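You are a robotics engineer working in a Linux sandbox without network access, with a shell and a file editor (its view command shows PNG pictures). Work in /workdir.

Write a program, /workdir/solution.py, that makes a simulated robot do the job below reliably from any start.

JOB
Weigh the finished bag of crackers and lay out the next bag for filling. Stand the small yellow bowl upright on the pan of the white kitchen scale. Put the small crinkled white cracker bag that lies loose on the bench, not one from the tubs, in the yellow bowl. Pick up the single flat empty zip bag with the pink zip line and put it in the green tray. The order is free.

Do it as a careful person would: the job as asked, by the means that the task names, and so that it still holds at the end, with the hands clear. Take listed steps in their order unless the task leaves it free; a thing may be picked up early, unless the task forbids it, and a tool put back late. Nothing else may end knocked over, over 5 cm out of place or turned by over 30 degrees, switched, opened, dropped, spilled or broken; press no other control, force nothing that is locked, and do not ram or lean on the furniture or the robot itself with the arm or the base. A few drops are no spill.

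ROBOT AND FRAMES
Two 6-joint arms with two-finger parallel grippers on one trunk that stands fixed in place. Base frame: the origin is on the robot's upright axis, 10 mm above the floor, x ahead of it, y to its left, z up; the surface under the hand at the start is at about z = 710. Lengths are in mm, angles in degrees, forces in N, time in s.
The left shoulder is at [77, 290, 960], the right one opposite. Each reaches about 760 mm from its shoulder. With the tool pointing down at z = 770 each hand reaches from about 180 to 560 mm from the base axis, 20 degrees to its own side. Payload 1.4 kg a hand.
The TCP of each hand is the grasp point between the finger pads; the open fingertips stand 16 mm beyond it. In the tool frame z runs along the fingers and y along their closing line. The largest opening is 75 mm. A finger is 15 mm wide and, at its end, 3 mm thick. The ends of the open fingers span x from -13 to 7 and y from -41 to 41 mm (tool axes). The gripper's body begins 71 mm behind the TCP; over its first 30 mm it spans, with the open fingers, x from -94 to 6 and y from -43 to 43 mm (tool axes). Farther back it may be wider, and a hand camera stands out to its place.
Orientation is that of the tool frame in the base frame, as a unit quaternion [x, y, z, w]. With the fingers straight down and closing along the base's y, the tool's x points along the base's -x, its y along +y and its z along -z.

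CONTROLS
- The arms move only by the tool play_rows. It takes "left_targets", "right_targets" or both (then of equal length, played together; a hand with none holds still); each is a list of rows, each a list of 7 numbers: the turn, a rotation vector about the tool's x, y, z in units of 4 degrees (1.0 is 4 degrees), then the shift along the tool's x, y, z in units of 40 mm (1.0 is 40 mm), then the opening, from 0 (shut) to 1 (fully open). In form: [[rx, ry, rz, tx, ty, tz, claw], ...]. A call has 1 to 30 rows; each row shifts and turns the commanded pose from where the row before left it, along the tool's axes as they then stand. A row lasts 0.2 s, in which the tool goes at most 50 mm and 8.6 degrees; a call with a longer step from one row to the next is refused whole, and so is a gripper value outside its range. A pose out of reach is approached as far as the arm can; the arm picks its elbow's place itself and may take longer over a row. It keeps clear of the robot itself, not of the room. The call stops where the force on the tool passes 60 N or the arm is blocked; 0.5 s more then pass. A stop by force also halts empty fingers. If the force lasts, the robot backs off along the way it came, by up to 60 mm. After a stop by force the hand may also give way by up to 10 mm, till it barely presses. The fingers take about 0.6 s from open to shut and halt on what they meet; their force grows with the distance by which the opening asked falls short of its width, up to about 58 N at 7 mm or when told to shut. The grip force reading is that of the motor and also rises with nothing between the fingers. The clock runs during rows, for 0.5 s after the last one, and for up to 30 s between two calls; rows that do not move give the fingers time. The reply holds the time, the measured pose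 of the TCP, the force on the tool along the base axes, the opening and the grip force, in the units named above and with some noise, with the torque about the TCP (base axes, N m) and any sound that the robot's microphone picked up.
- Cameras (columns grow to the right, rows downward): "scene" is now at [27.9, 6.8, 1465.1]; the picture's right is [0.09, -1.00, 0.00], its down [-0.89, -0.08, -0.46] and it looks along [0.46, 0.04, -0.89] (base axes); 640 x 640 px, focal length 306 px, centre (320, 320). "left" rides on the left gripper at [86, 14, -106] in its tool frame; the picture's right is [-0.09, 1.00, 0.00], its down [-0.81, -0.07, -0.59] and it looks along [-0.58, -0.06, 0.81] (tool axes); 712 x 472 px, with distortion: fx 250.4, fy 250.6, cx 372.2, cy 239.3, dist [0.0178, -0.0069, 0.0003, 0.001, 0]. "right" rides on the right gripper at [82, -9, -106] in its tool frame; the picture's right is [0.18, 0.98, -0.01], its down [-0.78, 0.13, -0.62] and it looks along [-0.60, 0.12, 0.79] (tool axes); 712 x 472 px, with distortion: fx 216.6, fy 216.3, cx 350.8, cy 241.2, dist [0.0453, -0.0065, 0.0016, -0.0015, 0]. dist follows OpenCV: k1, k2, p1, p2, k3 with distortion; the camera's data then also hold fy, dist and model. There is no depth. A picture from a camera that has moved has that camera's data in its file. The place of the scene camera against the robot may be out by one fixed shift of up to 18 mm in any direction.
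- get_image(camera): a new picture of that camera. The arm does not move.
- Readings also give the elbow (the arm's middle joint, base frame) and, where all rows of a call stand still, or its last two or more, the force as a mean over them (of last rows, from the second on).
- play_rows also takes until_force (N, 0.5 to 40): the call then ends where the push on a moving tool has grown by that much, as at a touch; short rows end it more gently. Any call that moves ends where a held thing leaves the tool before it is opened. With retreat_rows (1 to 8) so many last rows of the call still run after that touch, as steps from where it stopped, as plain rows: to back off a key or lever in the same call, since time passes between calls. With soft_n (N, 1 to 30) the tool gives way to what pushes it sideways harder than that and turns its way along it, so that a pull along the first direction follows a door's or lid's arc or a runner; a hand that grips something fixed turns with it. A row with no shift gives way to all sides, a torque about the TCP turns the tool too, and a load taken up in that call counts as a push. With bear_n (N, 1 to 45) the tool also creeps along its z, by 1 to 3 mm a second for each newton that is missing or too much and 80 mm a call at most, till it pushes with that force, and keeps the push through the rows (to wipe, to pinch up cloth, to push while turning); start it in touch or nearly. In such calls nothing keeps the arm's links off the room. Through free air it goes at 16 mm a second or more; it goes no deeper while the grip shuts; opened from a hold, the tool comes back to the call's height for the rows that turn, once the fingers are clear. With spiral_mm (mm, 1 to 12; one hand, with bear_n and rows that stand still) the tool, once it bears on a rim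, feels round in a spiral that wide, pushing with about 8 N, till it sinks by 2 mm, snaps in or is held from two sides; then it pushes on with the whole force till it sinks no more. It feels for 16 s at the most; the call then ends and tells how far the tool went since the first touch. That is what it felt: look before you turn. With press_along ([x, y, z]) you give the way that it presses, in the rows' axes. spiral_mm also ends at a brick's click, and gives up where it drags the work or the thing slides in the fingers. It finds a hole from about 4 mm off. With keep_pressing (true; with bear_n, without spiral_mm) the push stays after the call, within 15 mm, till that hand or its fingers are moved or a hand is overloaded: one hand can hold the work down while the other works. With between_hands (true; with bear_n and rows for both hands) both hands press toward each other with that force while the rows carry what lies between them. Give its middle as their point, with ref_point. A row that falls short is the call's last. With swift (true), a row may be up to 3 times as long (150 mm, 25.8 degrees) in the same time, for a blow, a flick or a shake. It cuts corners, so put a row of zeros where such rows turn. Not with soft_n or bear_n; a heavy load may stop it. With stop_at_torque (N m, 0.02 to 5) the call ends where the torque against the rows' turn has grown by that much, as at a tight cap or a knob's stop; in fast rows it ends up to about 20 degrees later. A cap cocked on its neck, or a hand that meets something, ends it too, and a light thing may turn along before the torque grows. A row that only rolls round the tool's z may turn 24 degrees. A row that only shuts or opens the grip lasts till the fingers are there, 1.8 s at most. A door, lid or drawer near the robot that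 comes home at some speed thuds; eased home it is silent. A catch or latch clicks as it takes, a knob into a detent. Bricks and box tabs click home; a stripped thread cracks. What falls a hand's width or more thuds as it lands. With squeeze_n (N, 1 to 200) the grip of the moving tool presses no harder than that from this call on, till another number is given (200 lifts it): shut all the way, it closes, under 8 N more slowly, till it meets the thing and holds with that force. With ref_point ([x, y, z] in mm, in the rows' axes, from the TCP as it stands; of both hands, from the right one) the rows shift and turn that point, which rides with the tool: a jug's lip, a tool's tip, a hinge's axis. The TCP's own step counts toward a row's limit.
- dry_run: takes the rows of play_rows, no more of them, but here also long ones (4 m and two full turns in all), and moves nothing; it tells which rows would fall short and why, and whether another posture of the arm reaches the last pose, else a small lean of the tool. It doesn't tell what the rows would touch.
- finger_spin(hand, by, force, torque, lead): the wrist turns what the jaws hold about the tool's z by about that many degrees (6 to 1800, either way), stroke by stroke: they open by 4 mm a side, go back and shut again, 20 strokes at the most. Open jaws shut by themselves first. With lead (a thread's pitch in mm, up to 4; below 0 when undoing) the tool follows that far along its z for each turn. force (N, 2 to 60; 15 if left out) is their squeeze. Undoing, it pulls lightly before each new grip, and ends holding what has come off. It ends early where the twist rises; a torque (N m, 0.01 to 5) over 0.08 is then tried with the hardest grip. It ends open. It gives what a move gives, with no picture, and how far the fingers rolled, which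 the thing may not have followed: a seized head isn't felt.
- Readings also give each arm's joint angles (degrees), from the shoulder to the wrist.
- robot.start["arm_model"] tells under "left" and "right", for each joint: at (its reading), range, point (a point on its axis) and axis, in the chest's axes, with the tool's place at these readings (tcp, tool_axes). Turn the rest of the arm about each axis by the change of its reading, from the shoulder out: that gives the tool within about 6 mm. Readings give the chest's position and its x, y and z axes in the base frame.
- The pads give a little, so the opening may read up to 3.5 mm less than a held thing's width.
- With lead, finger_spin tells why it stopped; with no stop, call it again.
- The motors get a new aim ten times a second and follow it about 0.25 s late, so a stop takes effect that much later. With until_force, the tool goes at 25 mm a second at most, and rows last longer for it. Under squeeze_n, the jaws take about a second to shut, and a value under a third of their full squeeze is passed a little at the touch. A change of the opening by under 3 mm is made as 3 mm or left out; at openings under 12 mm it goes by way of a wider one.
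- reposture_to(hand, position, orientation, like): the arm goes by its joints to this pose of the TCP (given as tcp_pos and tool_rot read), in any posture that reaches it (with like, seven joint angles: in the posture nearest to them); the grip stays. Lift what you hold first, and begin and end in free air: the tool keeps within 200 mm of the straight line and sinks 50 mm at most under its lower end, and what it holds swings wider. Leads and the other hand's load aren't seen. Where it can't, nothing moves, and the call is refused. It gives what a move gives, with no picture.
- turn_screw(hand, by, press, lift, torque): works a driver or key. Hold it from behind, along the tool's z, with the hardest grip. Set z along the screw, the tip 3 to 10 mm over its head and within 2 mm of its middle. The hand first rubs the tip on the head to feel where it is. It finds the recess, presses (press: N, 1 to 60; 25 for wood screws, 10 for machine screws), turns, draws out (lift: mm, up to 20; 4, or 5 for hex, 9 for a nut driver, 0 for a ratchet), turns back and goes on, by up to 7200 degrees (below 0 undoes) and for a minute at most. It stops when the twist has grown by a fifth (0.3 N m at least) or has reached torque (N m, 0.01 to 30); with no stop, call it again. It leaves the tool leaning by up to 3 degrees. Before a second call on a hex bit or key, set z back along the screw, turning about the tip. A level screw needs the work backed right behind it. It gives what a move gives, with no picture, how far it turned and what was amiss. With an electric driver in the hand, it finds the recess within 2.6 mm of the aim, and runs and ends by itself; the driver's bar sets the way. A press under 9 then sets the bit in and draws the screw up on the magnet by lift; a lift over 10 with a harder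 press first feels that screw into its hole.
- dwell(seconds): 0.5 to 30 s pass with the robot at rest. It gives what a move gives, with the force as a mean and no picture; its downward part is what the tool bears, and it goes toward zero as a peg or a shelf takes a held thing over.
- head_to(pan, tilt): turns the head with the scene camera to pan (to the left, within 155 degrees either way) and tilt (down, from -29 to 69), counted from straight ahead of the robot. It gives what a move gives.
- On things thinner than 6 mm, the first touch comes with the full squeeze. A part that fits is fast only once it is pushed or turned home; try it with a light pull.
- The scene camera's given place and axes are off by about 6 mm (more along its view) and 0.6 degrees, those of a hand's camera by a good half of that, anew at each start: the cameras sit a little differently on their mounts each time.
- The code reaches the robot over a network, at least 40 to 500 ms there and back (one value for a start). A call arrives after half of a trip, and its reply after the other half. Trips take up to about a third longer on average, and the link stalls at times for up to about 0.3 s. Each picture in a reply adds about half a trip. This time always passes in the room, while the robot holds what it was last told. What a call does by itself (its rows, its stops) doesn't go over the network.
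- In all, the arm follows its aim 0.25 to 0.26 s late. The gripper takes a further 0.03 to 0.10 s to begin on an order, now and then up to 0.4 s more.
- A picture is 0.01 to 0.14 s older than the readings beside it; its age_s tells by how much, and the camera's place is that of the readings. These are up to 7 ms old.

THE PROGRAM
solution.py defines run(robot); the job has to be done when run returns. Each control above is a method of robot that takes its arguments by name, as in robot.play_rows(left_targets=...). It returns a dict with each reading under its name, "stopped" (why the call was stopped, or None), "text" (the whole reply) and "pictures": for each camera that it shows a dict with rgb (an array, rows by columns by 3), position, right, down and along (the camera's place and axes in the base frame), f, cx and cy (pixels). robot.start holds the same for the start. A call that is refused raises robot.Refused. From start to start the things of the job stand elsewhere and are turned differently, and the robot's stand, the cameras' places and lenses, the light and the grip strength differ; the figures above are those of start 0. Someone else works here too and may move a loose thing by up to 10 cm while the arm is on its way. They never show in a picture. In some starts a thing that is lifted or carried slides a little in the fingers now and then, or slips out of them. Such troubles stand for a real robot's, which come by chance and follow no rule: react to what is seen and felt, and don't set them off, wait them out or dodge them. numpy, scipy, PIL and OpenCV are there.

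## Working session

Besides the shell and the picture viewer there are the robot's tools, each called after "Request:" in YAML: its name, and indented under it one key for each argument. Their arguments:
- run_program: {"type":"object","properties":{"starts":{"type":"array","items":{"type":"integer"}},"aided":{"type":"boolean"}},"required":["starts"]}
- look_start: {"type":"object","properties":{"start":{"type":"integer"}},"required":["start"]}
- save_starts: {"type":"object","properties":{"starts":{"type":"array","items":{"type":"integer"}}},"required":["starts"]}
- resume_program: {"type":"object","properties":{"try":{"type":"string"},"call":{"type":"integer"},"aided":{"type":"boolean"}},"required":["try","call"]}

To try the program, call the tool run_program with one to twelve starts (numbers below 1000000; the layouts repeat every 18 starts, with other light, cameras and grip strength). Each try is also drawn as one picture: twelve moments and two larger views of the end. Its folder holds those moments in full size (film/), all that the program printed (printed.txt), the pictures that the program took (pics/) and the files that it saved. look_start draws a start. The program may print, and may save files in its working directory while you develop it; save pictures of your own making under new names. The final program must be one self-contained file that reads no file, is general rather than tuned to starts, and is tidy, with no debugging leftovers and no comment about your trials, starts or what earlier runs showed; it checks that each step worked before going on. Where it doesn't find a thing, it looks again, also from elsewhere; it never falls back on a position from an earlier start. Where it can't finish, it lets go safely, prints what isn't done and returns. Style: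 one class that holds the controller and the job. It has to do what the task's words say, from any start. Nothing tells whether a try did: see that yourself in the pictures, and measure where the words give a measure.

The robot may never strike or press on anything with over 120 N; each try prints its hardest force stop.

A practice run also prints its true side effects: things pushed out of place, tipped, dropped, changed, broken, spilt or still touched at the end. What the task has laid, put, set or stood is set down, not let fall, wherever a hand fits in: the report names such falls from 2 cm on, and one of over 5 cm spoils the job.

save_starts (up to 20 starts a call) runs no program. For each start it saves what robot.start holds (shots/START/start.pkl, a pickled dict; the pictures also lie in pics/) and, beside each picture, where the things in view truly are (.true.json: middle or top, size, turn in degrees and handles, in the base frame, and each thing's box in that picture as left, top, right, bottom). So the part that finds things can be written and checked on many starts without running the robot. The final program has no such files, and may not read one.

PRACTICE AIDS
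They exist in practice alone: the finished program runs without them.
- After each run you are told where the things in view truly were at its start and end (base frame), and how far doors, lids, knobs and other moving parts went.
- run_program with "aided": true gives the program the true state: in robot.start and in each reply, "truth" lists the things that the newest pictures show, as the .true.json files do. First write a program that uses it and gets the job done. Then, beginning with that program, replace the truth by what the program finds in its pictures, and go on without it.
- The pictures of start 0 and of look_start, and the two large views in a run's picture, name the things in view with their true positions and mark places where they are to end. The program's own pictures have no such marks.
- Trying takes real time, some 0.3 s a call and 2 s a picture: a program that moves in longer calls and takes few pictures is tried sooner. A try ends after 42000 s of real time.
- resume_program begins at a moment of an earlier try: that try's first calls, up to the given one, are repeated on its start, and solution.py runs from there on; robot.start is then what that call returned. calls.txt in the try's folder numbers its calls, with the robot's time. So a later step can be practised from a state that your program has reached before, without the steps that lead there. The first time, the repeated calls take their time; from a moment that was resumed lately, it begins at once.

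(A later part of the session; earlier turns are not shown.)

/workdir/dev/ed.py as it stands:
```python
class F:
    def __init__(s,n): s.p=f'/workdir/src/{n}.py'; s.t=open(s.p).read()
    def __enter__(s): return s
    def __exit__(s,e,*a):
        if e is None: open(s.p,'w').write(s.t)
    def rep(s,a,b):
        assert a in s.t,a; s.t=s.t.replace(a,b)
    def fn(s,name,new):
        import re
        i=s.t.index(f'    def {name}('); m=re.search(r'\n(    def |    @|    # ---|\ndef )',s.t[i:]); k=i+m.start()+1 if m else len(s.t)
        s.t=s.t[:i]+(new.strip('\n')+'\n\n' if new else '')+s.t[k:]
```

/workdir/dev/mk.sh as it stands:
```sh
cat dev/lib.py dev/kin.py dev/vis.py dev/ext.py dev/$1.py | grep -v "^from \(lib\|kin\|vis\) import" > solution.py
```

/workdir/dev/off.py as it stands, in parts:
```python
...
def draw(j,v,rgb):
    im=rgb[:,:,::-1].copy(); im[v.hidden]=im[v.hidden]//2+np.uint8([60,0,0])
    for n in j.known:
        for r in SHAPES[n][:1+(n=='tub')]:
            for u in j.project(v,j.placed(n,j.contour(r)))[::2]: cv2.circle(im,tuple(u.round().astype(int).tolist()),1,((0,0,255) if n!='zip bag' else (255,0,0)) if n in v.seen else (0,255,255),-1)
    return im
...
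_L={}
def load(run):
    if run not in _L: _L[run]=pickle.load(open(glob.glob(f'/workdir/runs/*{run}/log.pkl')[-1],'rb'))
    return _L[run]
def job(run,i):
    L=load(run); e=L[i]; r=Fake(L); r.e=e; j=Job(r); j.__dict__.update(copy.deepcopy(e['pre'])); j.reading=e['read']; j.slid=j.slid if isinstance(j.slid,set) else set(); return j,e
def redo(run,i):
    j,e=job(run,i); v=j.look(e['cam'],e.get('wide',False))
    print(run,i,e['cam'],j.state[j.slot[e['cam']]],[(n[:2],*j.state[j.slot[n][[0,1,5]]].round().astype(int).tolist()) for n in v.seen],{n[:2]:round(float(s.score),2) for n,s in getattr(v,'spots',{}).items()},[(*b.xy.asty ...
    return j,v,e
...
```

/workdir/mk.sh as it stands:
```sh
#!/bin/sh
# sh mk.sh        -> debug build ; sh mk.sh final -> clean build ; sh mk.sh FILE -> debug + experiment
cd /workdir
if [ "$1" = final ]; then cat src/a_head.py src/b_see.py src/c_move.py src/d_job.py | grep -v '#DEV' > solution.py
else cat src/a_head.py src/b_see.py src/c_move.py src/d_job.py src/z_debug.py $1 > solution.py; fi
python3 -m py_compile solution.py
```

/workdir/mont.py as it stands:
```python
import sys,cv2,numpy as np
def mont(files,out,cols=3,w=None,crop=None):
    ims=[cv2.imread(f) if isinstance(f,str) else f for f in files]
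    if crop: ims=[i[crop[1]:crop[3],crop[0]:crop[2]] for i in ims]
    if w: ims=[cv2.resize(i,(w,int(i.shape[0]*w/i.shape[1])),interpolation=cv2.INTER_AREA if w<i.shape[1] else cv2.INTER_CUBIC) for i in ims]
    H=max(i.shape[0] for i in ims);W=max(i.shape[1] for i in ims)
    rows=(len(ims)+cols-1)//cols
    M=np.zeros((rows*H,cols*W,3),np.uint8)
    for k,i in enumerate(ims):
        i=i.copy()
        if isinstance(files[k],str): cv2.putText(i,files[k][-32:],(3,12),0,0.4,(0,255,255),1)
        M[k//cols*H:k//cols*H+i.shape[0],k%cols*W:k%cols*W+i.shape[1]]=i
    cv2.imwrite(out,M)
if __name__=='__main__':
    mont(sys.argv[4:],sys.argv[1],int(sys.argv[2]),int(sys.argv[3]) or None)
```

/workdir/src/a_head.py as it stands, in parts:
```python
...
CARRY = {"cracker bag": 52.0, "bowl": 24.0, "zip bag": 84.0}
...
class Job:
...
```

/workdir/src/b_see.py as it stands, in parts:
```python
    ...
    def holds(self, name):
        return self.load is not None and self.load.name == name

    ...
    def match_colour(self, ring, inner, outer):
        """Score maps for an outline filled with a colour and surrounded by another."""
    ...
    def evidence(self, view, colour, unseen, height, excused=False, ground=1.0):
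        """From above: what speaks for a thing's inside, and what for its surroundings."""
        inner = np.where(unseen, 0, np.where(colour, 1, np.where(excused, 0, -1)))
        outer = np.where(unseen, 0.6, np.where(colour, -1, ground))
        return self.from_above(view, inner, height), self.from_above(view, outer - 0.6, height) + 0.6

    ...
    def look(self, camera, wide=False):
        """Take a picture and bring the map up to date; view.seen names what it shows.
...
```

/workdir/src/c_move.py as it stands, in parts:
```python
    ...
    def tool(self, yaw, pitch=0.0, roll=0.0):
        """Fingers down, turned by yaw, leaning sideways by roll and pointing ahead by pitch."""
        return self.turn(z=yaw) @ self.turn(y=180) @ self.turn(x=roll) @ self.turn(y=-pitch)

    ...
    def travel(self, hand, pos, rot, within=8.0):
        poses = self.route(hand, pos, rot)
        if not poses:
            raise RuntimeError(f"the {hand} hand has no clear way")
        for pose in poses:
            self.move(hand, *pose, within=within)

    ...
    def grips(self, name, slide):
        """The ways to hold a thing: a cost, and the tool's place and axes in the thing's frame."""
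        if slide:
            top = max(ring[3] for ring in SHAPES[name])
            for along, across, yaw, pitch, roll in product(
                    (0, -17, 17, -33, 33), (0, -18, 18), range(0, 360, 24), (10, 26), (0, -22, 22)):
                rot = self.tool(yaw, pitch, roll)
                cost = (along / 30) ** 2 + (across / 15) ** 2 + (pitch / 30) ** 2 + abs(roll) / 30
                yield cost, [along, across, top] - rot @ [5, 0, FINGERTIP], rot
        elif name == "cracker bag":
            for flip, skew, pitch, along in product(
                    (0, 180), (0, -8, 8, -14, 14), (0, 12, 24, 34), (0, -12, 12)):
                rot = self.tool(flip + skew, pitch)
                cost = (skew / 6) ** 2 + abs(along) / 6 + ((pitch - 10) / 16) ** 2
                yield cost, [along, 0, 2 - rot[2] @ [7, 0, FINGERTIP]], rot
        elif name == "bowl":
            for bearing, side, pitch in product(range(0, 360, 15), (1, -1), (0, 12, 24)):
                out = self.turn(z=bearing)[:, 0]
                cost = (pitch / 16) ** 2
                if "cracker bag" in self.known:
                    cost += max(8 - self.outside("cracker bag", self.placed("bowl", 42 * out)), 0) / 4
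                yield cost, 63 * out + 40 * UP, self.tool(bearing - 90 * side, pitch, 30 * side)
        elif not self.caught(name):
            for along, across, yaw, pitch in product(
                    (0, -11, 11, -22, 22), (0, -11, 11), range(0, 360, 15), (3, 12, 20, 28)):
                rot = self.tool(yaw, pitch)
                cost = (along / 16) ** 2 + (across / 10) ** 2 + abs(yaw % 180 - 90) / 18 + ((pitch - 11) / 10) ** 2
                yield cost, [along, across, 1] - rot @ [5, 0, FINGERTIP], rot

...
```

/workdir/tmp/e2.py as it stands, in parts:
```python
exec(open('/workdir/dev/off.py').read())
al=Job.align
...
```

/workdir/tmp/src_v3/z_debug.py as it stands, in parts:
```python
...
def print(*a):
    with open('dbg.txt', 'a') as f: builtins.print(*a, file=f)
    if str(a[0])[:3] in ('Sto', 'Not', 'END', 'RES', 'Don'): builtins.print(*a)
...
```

View /workdir/tmp/a.png

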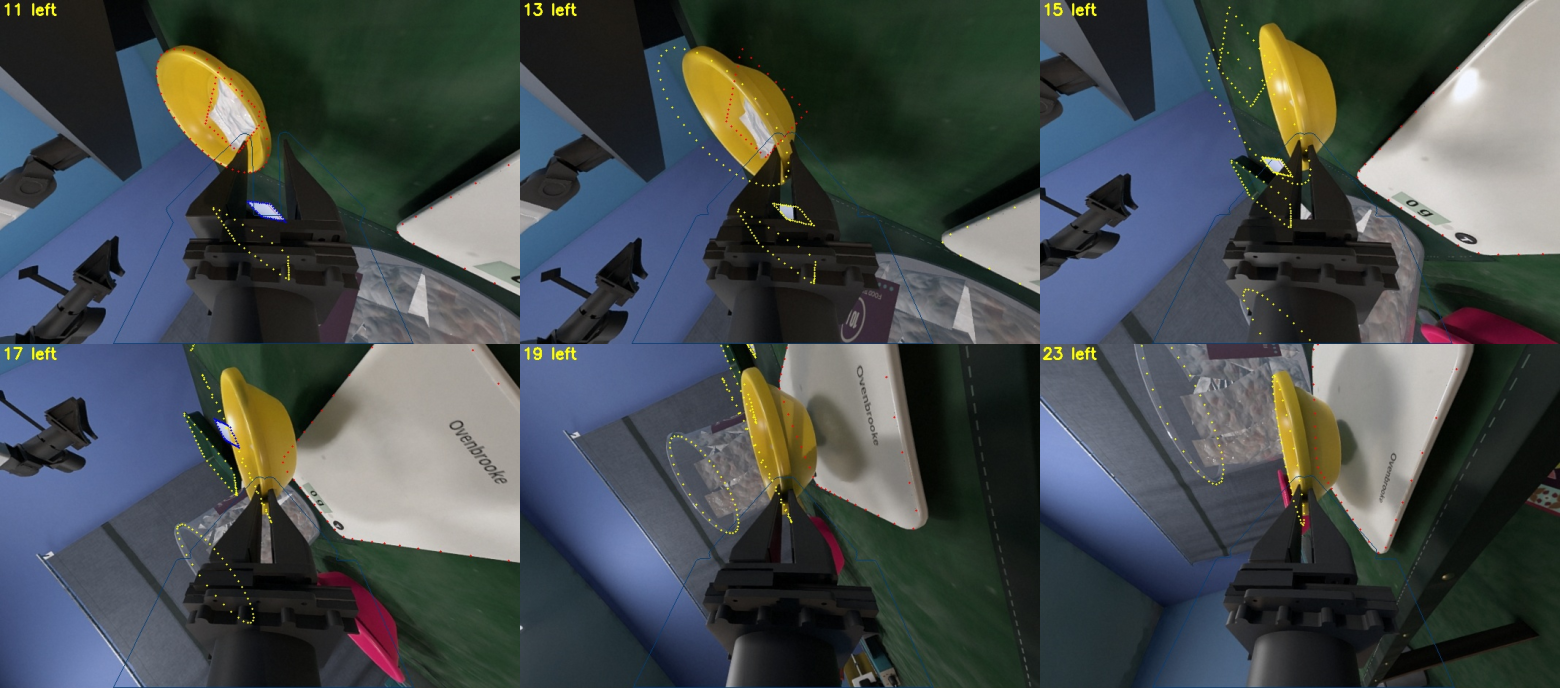

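```bash
cd /workdir && sed -i 's/yield cost, 63 \* out + 40 \* UP,/yield cost, 60.5 * out + 36 * UP,/' src/c_move.py && cat > tmp/e3.py <<'E'
exec(open('/workdir/dev/off.py').read())
import re
cv2.setNumThreads(1)
part=int(sys.argv[1]); fs=sorted(glob.glob('/workdir/runs/028*/log.pkl')+glob.glob('/workdir/runs/029*/log.pkl')+glob.glob('/workdir/runs/033*/log.pkl')+glob.glob('/workdir/runs/02[156]*start[246][236]/log.pkl'))[part::2]
n=0
for f in fs:
    r=f.split('/')[-2]; _L.clear(); L=load(r)
    seen={int(m[1]):set(re.findall(r' (\w\w)\(',m[2])) for m in re.finditer(r'LOOK (\d+) (.*)',open(f.replace('log.pkl','dbg.txt')).read())}
    for i,e in enumerate(L[:-1]):
        c=e['cam']
        if c=='scene': continue
        j,e=job(r,i); v=j.look(c,e['wide']); s=j.slot[c]; d=j.state[s]-L[i+1]['pre']['state'][s]; S={x[:2] for x in v.seen}; n+=1
        if np.linalg.norm(d[:3])>3 or np.linalg.norm(d[3:])>1 or S!=seen[i]: print(r,i,d,'+',S-seen[i],'-',seen[i]-S,flush=True)
print('done',n)
E
export OMP_NUM_THREADS=1 OPENBLAS_NUM_THREADS=1; (python3 tmp/e3.py 0 > tmp/e3a.txt 2>&1 & python3 tmp/e3.py 1 > tmp/e3b.txt 2>&1; wait); cat tmp/e3a.txt tmp/e3b.txt
```

```text
Still running in the background as job /tmp/bash_jobs.1000/7a2d6683a45c (pid 7516).
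```

```bash
cd /workdir && cat tmp/e3a.txt tmp/e3b.txt | sed "s/set()/./g; s/_start/_/; s/[{}']//g" | cut -c1-100 | head -90
```

```text
021_26 7 [-0.  0. -0. -0. -0. -0.] + sc - .
021_26 13 [ 0.  0.  0.  0. -0.  0.] + cr - .
026_66 11 [-1.2  1.1 -0.6 -0.6 -0.8 -0.1] + zi - .
026_66 17 [ 0.   0.1  0.3 -0.2 -0.2  0. ] + zi - .
026_66 19 [-0.1  0.6 -0.2 -0.5 -0.3  0.2] + zi - .
028_37 45 [ 0.3 -0.8 -4.3  0.9 -0.1 -0.1] + . - .
028_37 46 [ 0.1  2.   2.1  0.1 -1.  -0. ] + . - .
028_47 6 [-1.  -2.9  2.7  0.7  0.7  0.6] + . - .
028_47 31 [-1.2  2.7  7.8 -2.7  0.1 -0.5] + zi - .
028_47 39 [-0.   0.2  0.2  0.  -0.   0. ] + . - cr
028_47 40 [-0.1  0.5 -0.2 -0.   0.1  0. ] + cr - .
028_47 49 [-0.1  0.3  0.7 -0.1 -0.   0. ] + bo - .
029_111 15 [ 2.6  0.3 -2.  -1.2  1.3  0.2] + . - .
029_111 21 [ 0.   0.1  0.3 -0.1  0.2 -0. ] + bo - cr
029_111 22 [ 0.1  0.3  0.  -0.   0.1 -0. ] + bo - cr
029_113 8 [ 0.1 -0.   0.  -0.   0.1  0. ] + sc - .
029_113 20 [-0.  -0.1  0.1 -0.   0.2 -0.2] + bo - .
029_115 1 [ 0.  -0.   0.1 -0.   0.1  0. ] + . - zi
029_115 2 [-0.1  0.1  0.  -0.2 -0.2  0. ] + zi - .
033_123 24 [-0.  -0.   0.1 -0.   0.1 -0. ] + bo - .
033_125 15 [-1.   2.9  1.2  1.4 -1.4  0.6] + . - sc
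033_125 22 [-0.9 -3.6 -0.1  1.7 -0.5  1.1] + . - .
033_2017 6 [-2.4 -0.2 -2.5 -0.7 -0.3  0.6] + . - .
033_2019 1 [ 3.6  6.4 -4.8  3.8  3.2  0.1] + cr - .
033_2019 14 [ -5.6 -12.6  18.2  -2.1   0.    0.3] + zi, bo, cr - .
033_2019 16 [ -5.7 -12.3  18.5  -2.1  -0.    0.3] + zi, bo, cr - .
033_2019 27 [ -6.  -12.2  18.   -1.3   0.5   1.2] + bo - .
033_2019 29 [ -6.8 -14.4  15.2  -1.4   1.2   1.3] + bo - .
033_2019 43 [ -6.4 -12.5  18.9  -1.    0.5   1.3] + bo - .
033_2019 45 [-6.9 -8.  18.2 -0.9 -0.5  1.4] + bo - .
033_2019 47 [ -7.  -14.8  15.3  -1.3   1.2   1.3] + bo - .
033_2019 49 [ -6.4 -12.4  19.2  -0.8   0.4   1.3] + bo - .
033_2021 20 [-0.1  0.1  0.2 -0.1  0.2 -0. ] + cr - .
done 347
025_43 13 [ 0.   0.3  0.6 -0.2  0.1  0. ] + zi - .
025_43 18 [ 0.7 -0.6  0.5  0.   0.2 -0.3] + . - zi
025_43 22 [-0.  -0.2  0.  -0.   0.  -0. ] + bo - .
025_43 39 [-0.3 -0.3 -0.1 -0.1 -0.   0. ] + . - sc
028_36 27 [ 2.3 -2.1  0.7  0.4  0.2 -1.6] + sc - .
029_108 15 [ 0.5  0.1 -1.8 -0.2 -0.1 -0.1] + . - sc
029_110 13 [ 0.  0. -0.  0.  0.  0.] + . - cr
029_110 23 [-0.1 -0.   0.4 -0.1  0.1 -0. ] + bo - cr
029_110 24 [ 0.  -0.   0.3 -0.1  0.1 -0. ] + cr - .
029_112 25 [-0.2 -0.   0.1 -0.1  0.  -0.1] + bo - .
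029_114 4 [ 0.2 -0.3  0.6  0.   0.3  0.1] + . - bo
029_116 6 [ 0.   0.3  0.  -0.1  0.  -0. ] + sc - .
029_116 20 [-0.  -0.2  0.1  0.   0.1 -0.1] + bo - .
033_120 19 [-0.1  0.9 -0.5 -0.7 -0.6 -0.1] + zi - .
033_2020 12 [ 0. -0.  0.  0.  0.  0.] + sc - .
033_2020 14 [ 0.  0. -0.  0.  0.  0.] + cr - .
done 303
```

```bash
cd /workdir && cat > tmp/e2.py <<'E'
exec(open('/workdir/dev/off.py').read())
al=Job.align
def align(s,v):
    p=s.state[s.slot[v.camera]]; al(s,v); print('  al',p,s.state[s.slot[v.camera]])
Job.align=align; ims=[]
for r,i in (('033_start125',15),('029_start108',15),('028_start47',31),('025_start43',39),('029_start114',4),('033_start125',22)):
    j,v,e=redo(r,i); ims.append(draw(j,v,e['pic']['rgb']))
mont(ims,'/workdir/tmp/a.png',3,520)
E
python3 tmp/e2.py
```

```text
  al [ 0.8 -3.5  7.2  2.7  0.5  4.2] [  5.7 -12.   23.6   2.2   2.2   2.8]
033_start125 15 left [ 0.8 -3.5  7.2  2.7  0.5  4.2] [] {'sc': 0.3} [(492, -42, -80, 0.18, 0.012)]
  al [ 1.7  1.8  3.2 -0.9 -1.2 -1. ] [ 6.8 -3.1 -0.9 -1.7 -1.2 -1.4]
029_start108 15 left [ 1.2  1.8  3.6 -1.3 -1.4 -1.5] [('zi', 473, -101, 84)] {'sc': 0.27} [(474, -90, 80, 0.77, 0.028), (372, 147, -10, 0.35, 0.007)]
  al [ 0.7 -5.6 -8.8  3.3  1.5  1.4] [-14.1 -12.5   9.6   2.3   1.2   2.4]
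028_start47 31 left [-1.5 -4.6 -2.2  0.5  1.7  0.5] [('sc', 487, 268, -34), ('zi', 520, -111, 85)] {'sc': 0.65} [(513, -105, 80, 0.17, 0.093), (456, 270, -70, 0.14, 0.004)]
  al [ 8.1 13.3 -7.4  2.2  0.9  0.2] [ 2.   9.1 -5.2  3.1  2.   0.2]
025_start43 39 left [ 8.2 13.5 -7.7  0.8  2.   0.1] [('bo', 554, 197, -84), ('zi', 645, -438, 0)] {'bo': 0.8, 'sc': 0.26} [(645, -438, 0, 0.44, 0.054), (642, -459, -60, 0.19, 0.076)]
  al [-1.4 -1.5 -0.4  2.6 -3.8 -6.7] [-5.2 -1.5  5.9  2.9 -2.5 -8.4]
029_start114 4 left [-1.3 -1.  -1.   2.7 -3.3 -6.5] [('zi', 489, -134, 86)] {'bo': 0.27, 'sc': 0.0} [(483, -129, 80, 0.32, 0.116)]
  al [  5.7 -12.2  -5.2  -0.2   4.   -0.2] [  5.  -18.7  -2.7   2.5   5.2   1.2]
033_start125 22 right [  2.2 -14.7  -0.7   0.8   3.9   0.1] [('sc', 509, 277, -28), ('zi', 449, -46, 77)] {'bo': 0.0, 'sc': 0.39} [(447, -45, 80, 0.87, 0.1)]
```

View /workdir/tmp/a.png

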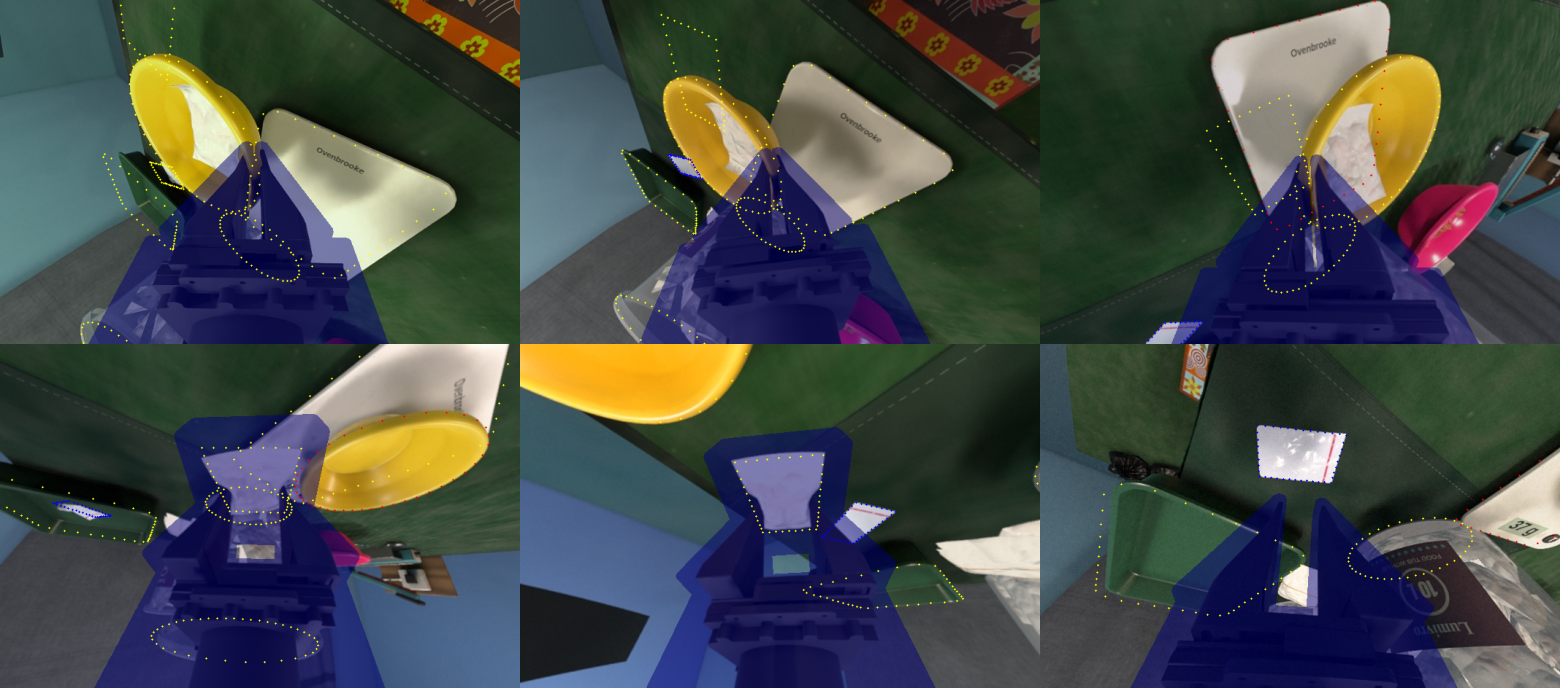

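```bash
cd /workdir && python3 - <<'E'
import sys; sys.path.insert(0,'dev')
from ed import F
with F('b_see') as f:
    f.rep('''                scores = self.match_colour(ring, *self.evidence(view, colour, unseen, height))''','''                shaded = ~view.green & (name == "scale" and self.holds("bowl"))
                scores = self.match_colour(ring, *self.evidence(view, colour, unseen, height, shaded))''')
E
sed "s/if c=='scene': continue/if not (e['pre']['load'] and e['pre']['load'].name=='bowl'): continue/; s/if np.linalg.norm(d\[:3\])>3/ds=j.state[j.slot['scale']][:2]-L[i+1]['pre']['state'][j.slot['scale']][:2]\n        if abs(ds).max()>2 or np.linalg.norm(d[:3])>3/; s/print(r,i,d,/print(r,i,c,d,ds,/" tmp/e3.py > tmp/e4.py; export OMP_NUM_THREADS=1 OPENBLAS_NUM_THREADS=1; (python3 tmp/e4.py 0 > tmp/e3a.txt 2>&1 & python3 tmp/e4.py 1 > tmp/e3b.txt 2>&1; wait); cat tmp/e3a.txt tmp/e3b.txt | sed "s/set()/./g; s/_start/_/; s/[{}']//g"
```

```text
021_26 13 left [ 0.  0.  0.  0. -0.  0.] [0. 0.] + cr - .
026_66 17 left [ 0.   0.1  0.3 -0.2 -0.2  0. ] [0. 0.] + zi - .
026_66 19 left [-0.1  0.6 -0.2 -0.5 -0.3  0.2] [ 0.1 -0. ] + zi - .
028_47 31 left [-1.2  2.7  7.8 -2.7  0.1 -0.5] [ 0.1 -0.1] + zi - .
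029_111 14 scene [ 0.  0.  0. -0.  0.  0.] [-0. -0.] + sc - .
029_111 15 left [ 2.6  0.3 -2.  -1.2  1.3  0.2] [-0.2  0.2] + . - .
029_115 12 scene [-0.   0.2 -0.1 -0.  -0.   0. ] [0.5 0.2] + sc - .
033_123 15 left [-0.2  0.2 -0.2 -0.   0.1  0.1] [-0. -0.] + sc - .
033_123 17 left [ 1.4 -4.   0.2 -0.9 -0.2 -0.5] [-8.   5.3] + . - .
done 121
025_43 13 left [ 0.   0.3  0.6 -0.2  0.1  0. ] [-0. -0.] + zi - .
028_36 19 scene [ 0. -0.  0.  0.  0.  0.] [0.1 0. ] + sc - .
029_110 13 left [ 0.  0. -0.  0.  0.  0.] [-0. -0.] + . - cr
033_120 19 left [-0.1  0.9 -0.5 -0.7 -0.6 -0.1] [ 0.  -0.1] + zi - .
033_2020 14 left [ 0.  0. -0.  0.  0.  0.] [0. 0.] + cr - .
done 118
```

```bash
cd /workdir && grep -E "LOOK 1[3-9]" runs/033_start123/dbg.txt | cut -c1-150; sed -i "s/^for r,i in .*/for r,i in (('033_start123',15),('033_start123',17)):/; s/,3,520/,2,712/" tmp/e2.py; python3 tmp/e2.py
```

```text
87 LOOK 13 left z722 e[ 5.1 -1.  -0.3  1.2 -1.5  1.1] bo(265,147,-97) sc(499,197,-49) cr(261,152,-60 h9 t0,0) zi(449,-154,75)
98 LOOK 14 scene z722 e[-4.3  1.6  5.2 -0.4  0.2 -0. ] tu(644,25,-90) sc(499,197,-49) tr(552,-345,-51) cr(267,150,-70 h38 t0,0) zi(449,-154,75)
98 LOOK 15 left z722 e[ 5.1 -1.  -0.4  1.2 -1.5  1.1]
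108 LOOK 16 scene z722 e[-4.3  1.5  5.3 -0.4  0.2 -0. ] tu(644,25,-90) sc(499,198,-49) tr(552,-345,-51) zi(448,-154,75)
108 LOOK 17 left z722 e[ 2.9  0.5  0.   1.6 -0.4  1.2] sc(507,193,-49)
116 LOOK 18 scene z722 e[-4.2  2.   5.2 -0.4  0.2 -0.1] tu(644,24,-90) sc(500,197,-49) tr(551,-346,-52) zi(448,-154,75)
116 LOOK 19 left z723 e[ 3.8 -5.   2.  -0.1  0.1  1. ] sc(499,198,-49) zi(449,-154,75)
  al [ 5.1 -1.  -0.4  1.2 -1.5  1.1] [12.9 -4.2 -1.8 -1.   0.6  0.8]
033_start123 15 left [ 4.9 -0.8 -0.5  1.1 -1.4  1.2] [('sc', 499, 197, -49)] {'sc': 0.38} [(243, 90, -70, 0.34, 0.011), (216, 111, 50, 0.18, 0.01)]
  al [ 5.1 -1.  -0.4  1.1 -1.4  1.1] [ 5.1 -2.7 -7.7 -0.2 -1.4  1.2]
033_start123 17 left [ 4.3 -3.5  0.3  0.7 -0.6  0.8] [('sc', 499, 198, -49)] {'sc': 0.49} [(441, -168, 80, 0.2, 0.013), (312, 105, 80, 0.15, 0.009)]
```

View /workdir/tmp/a.png

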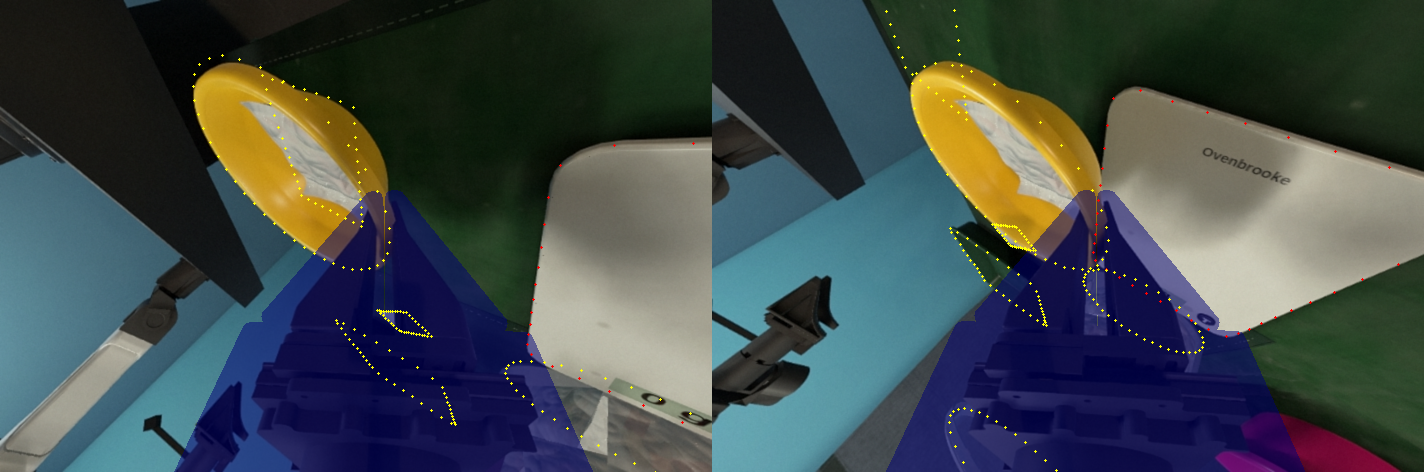

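```bash
cd /workdir && python3 - <<'E'
import pickle,numpy as np
np.set_printoptions(precision=2,suppress=True)
R=pickle.load(open('tmp/err.pkl','rb')); last={}; A=[];B=[]
for r in R:
    k=r['run'],r['cam']
    if k in last and last[k]['load'] and not r['load'] and r['sd'][3:].max()<1.5: A.append(r['a']);B.append(r['b'])
    last[k]=r
A=np.array(A);B=np.array(B);print(len(A),(A*B).sum(0)/(A*A).sum(0))
for f in (0,.5,.7,1): print(f,np.sqrt(((B-f*A)**2).mean(0)))
E
```

```text
65 [0.56 0.88 0.51 0.61 0.81 1.  ]
0 [3.73 6.68 4.81 2.01 2.65 2.53]
0.5 [3.11 5.38 4.34 1.39 1.62 1.47]
0.7 [3.15 5.11 4.41 1.39 1.41 1.12]
1 [3.51 5.06 4.76 1.67 1.47 0.87]
```

```bash
cd /workdir && python3 - <<'E'
import sys; sys.path.insert(0,'dev')
from ed import F
with F('c_move') as f:
    f.rep('''            self.travel(hand, rest, self.tool(0), within=40)
''','''            self.travel(hand, rest, self.tool(0), within=40)
            self.state[self.slot[hand]] *= 0.7  # only part of a reading error outlasts so long a move
            self.last_view.pop(hand, None)
''')
E
sh mk.sh
```

```text
(no output)
```

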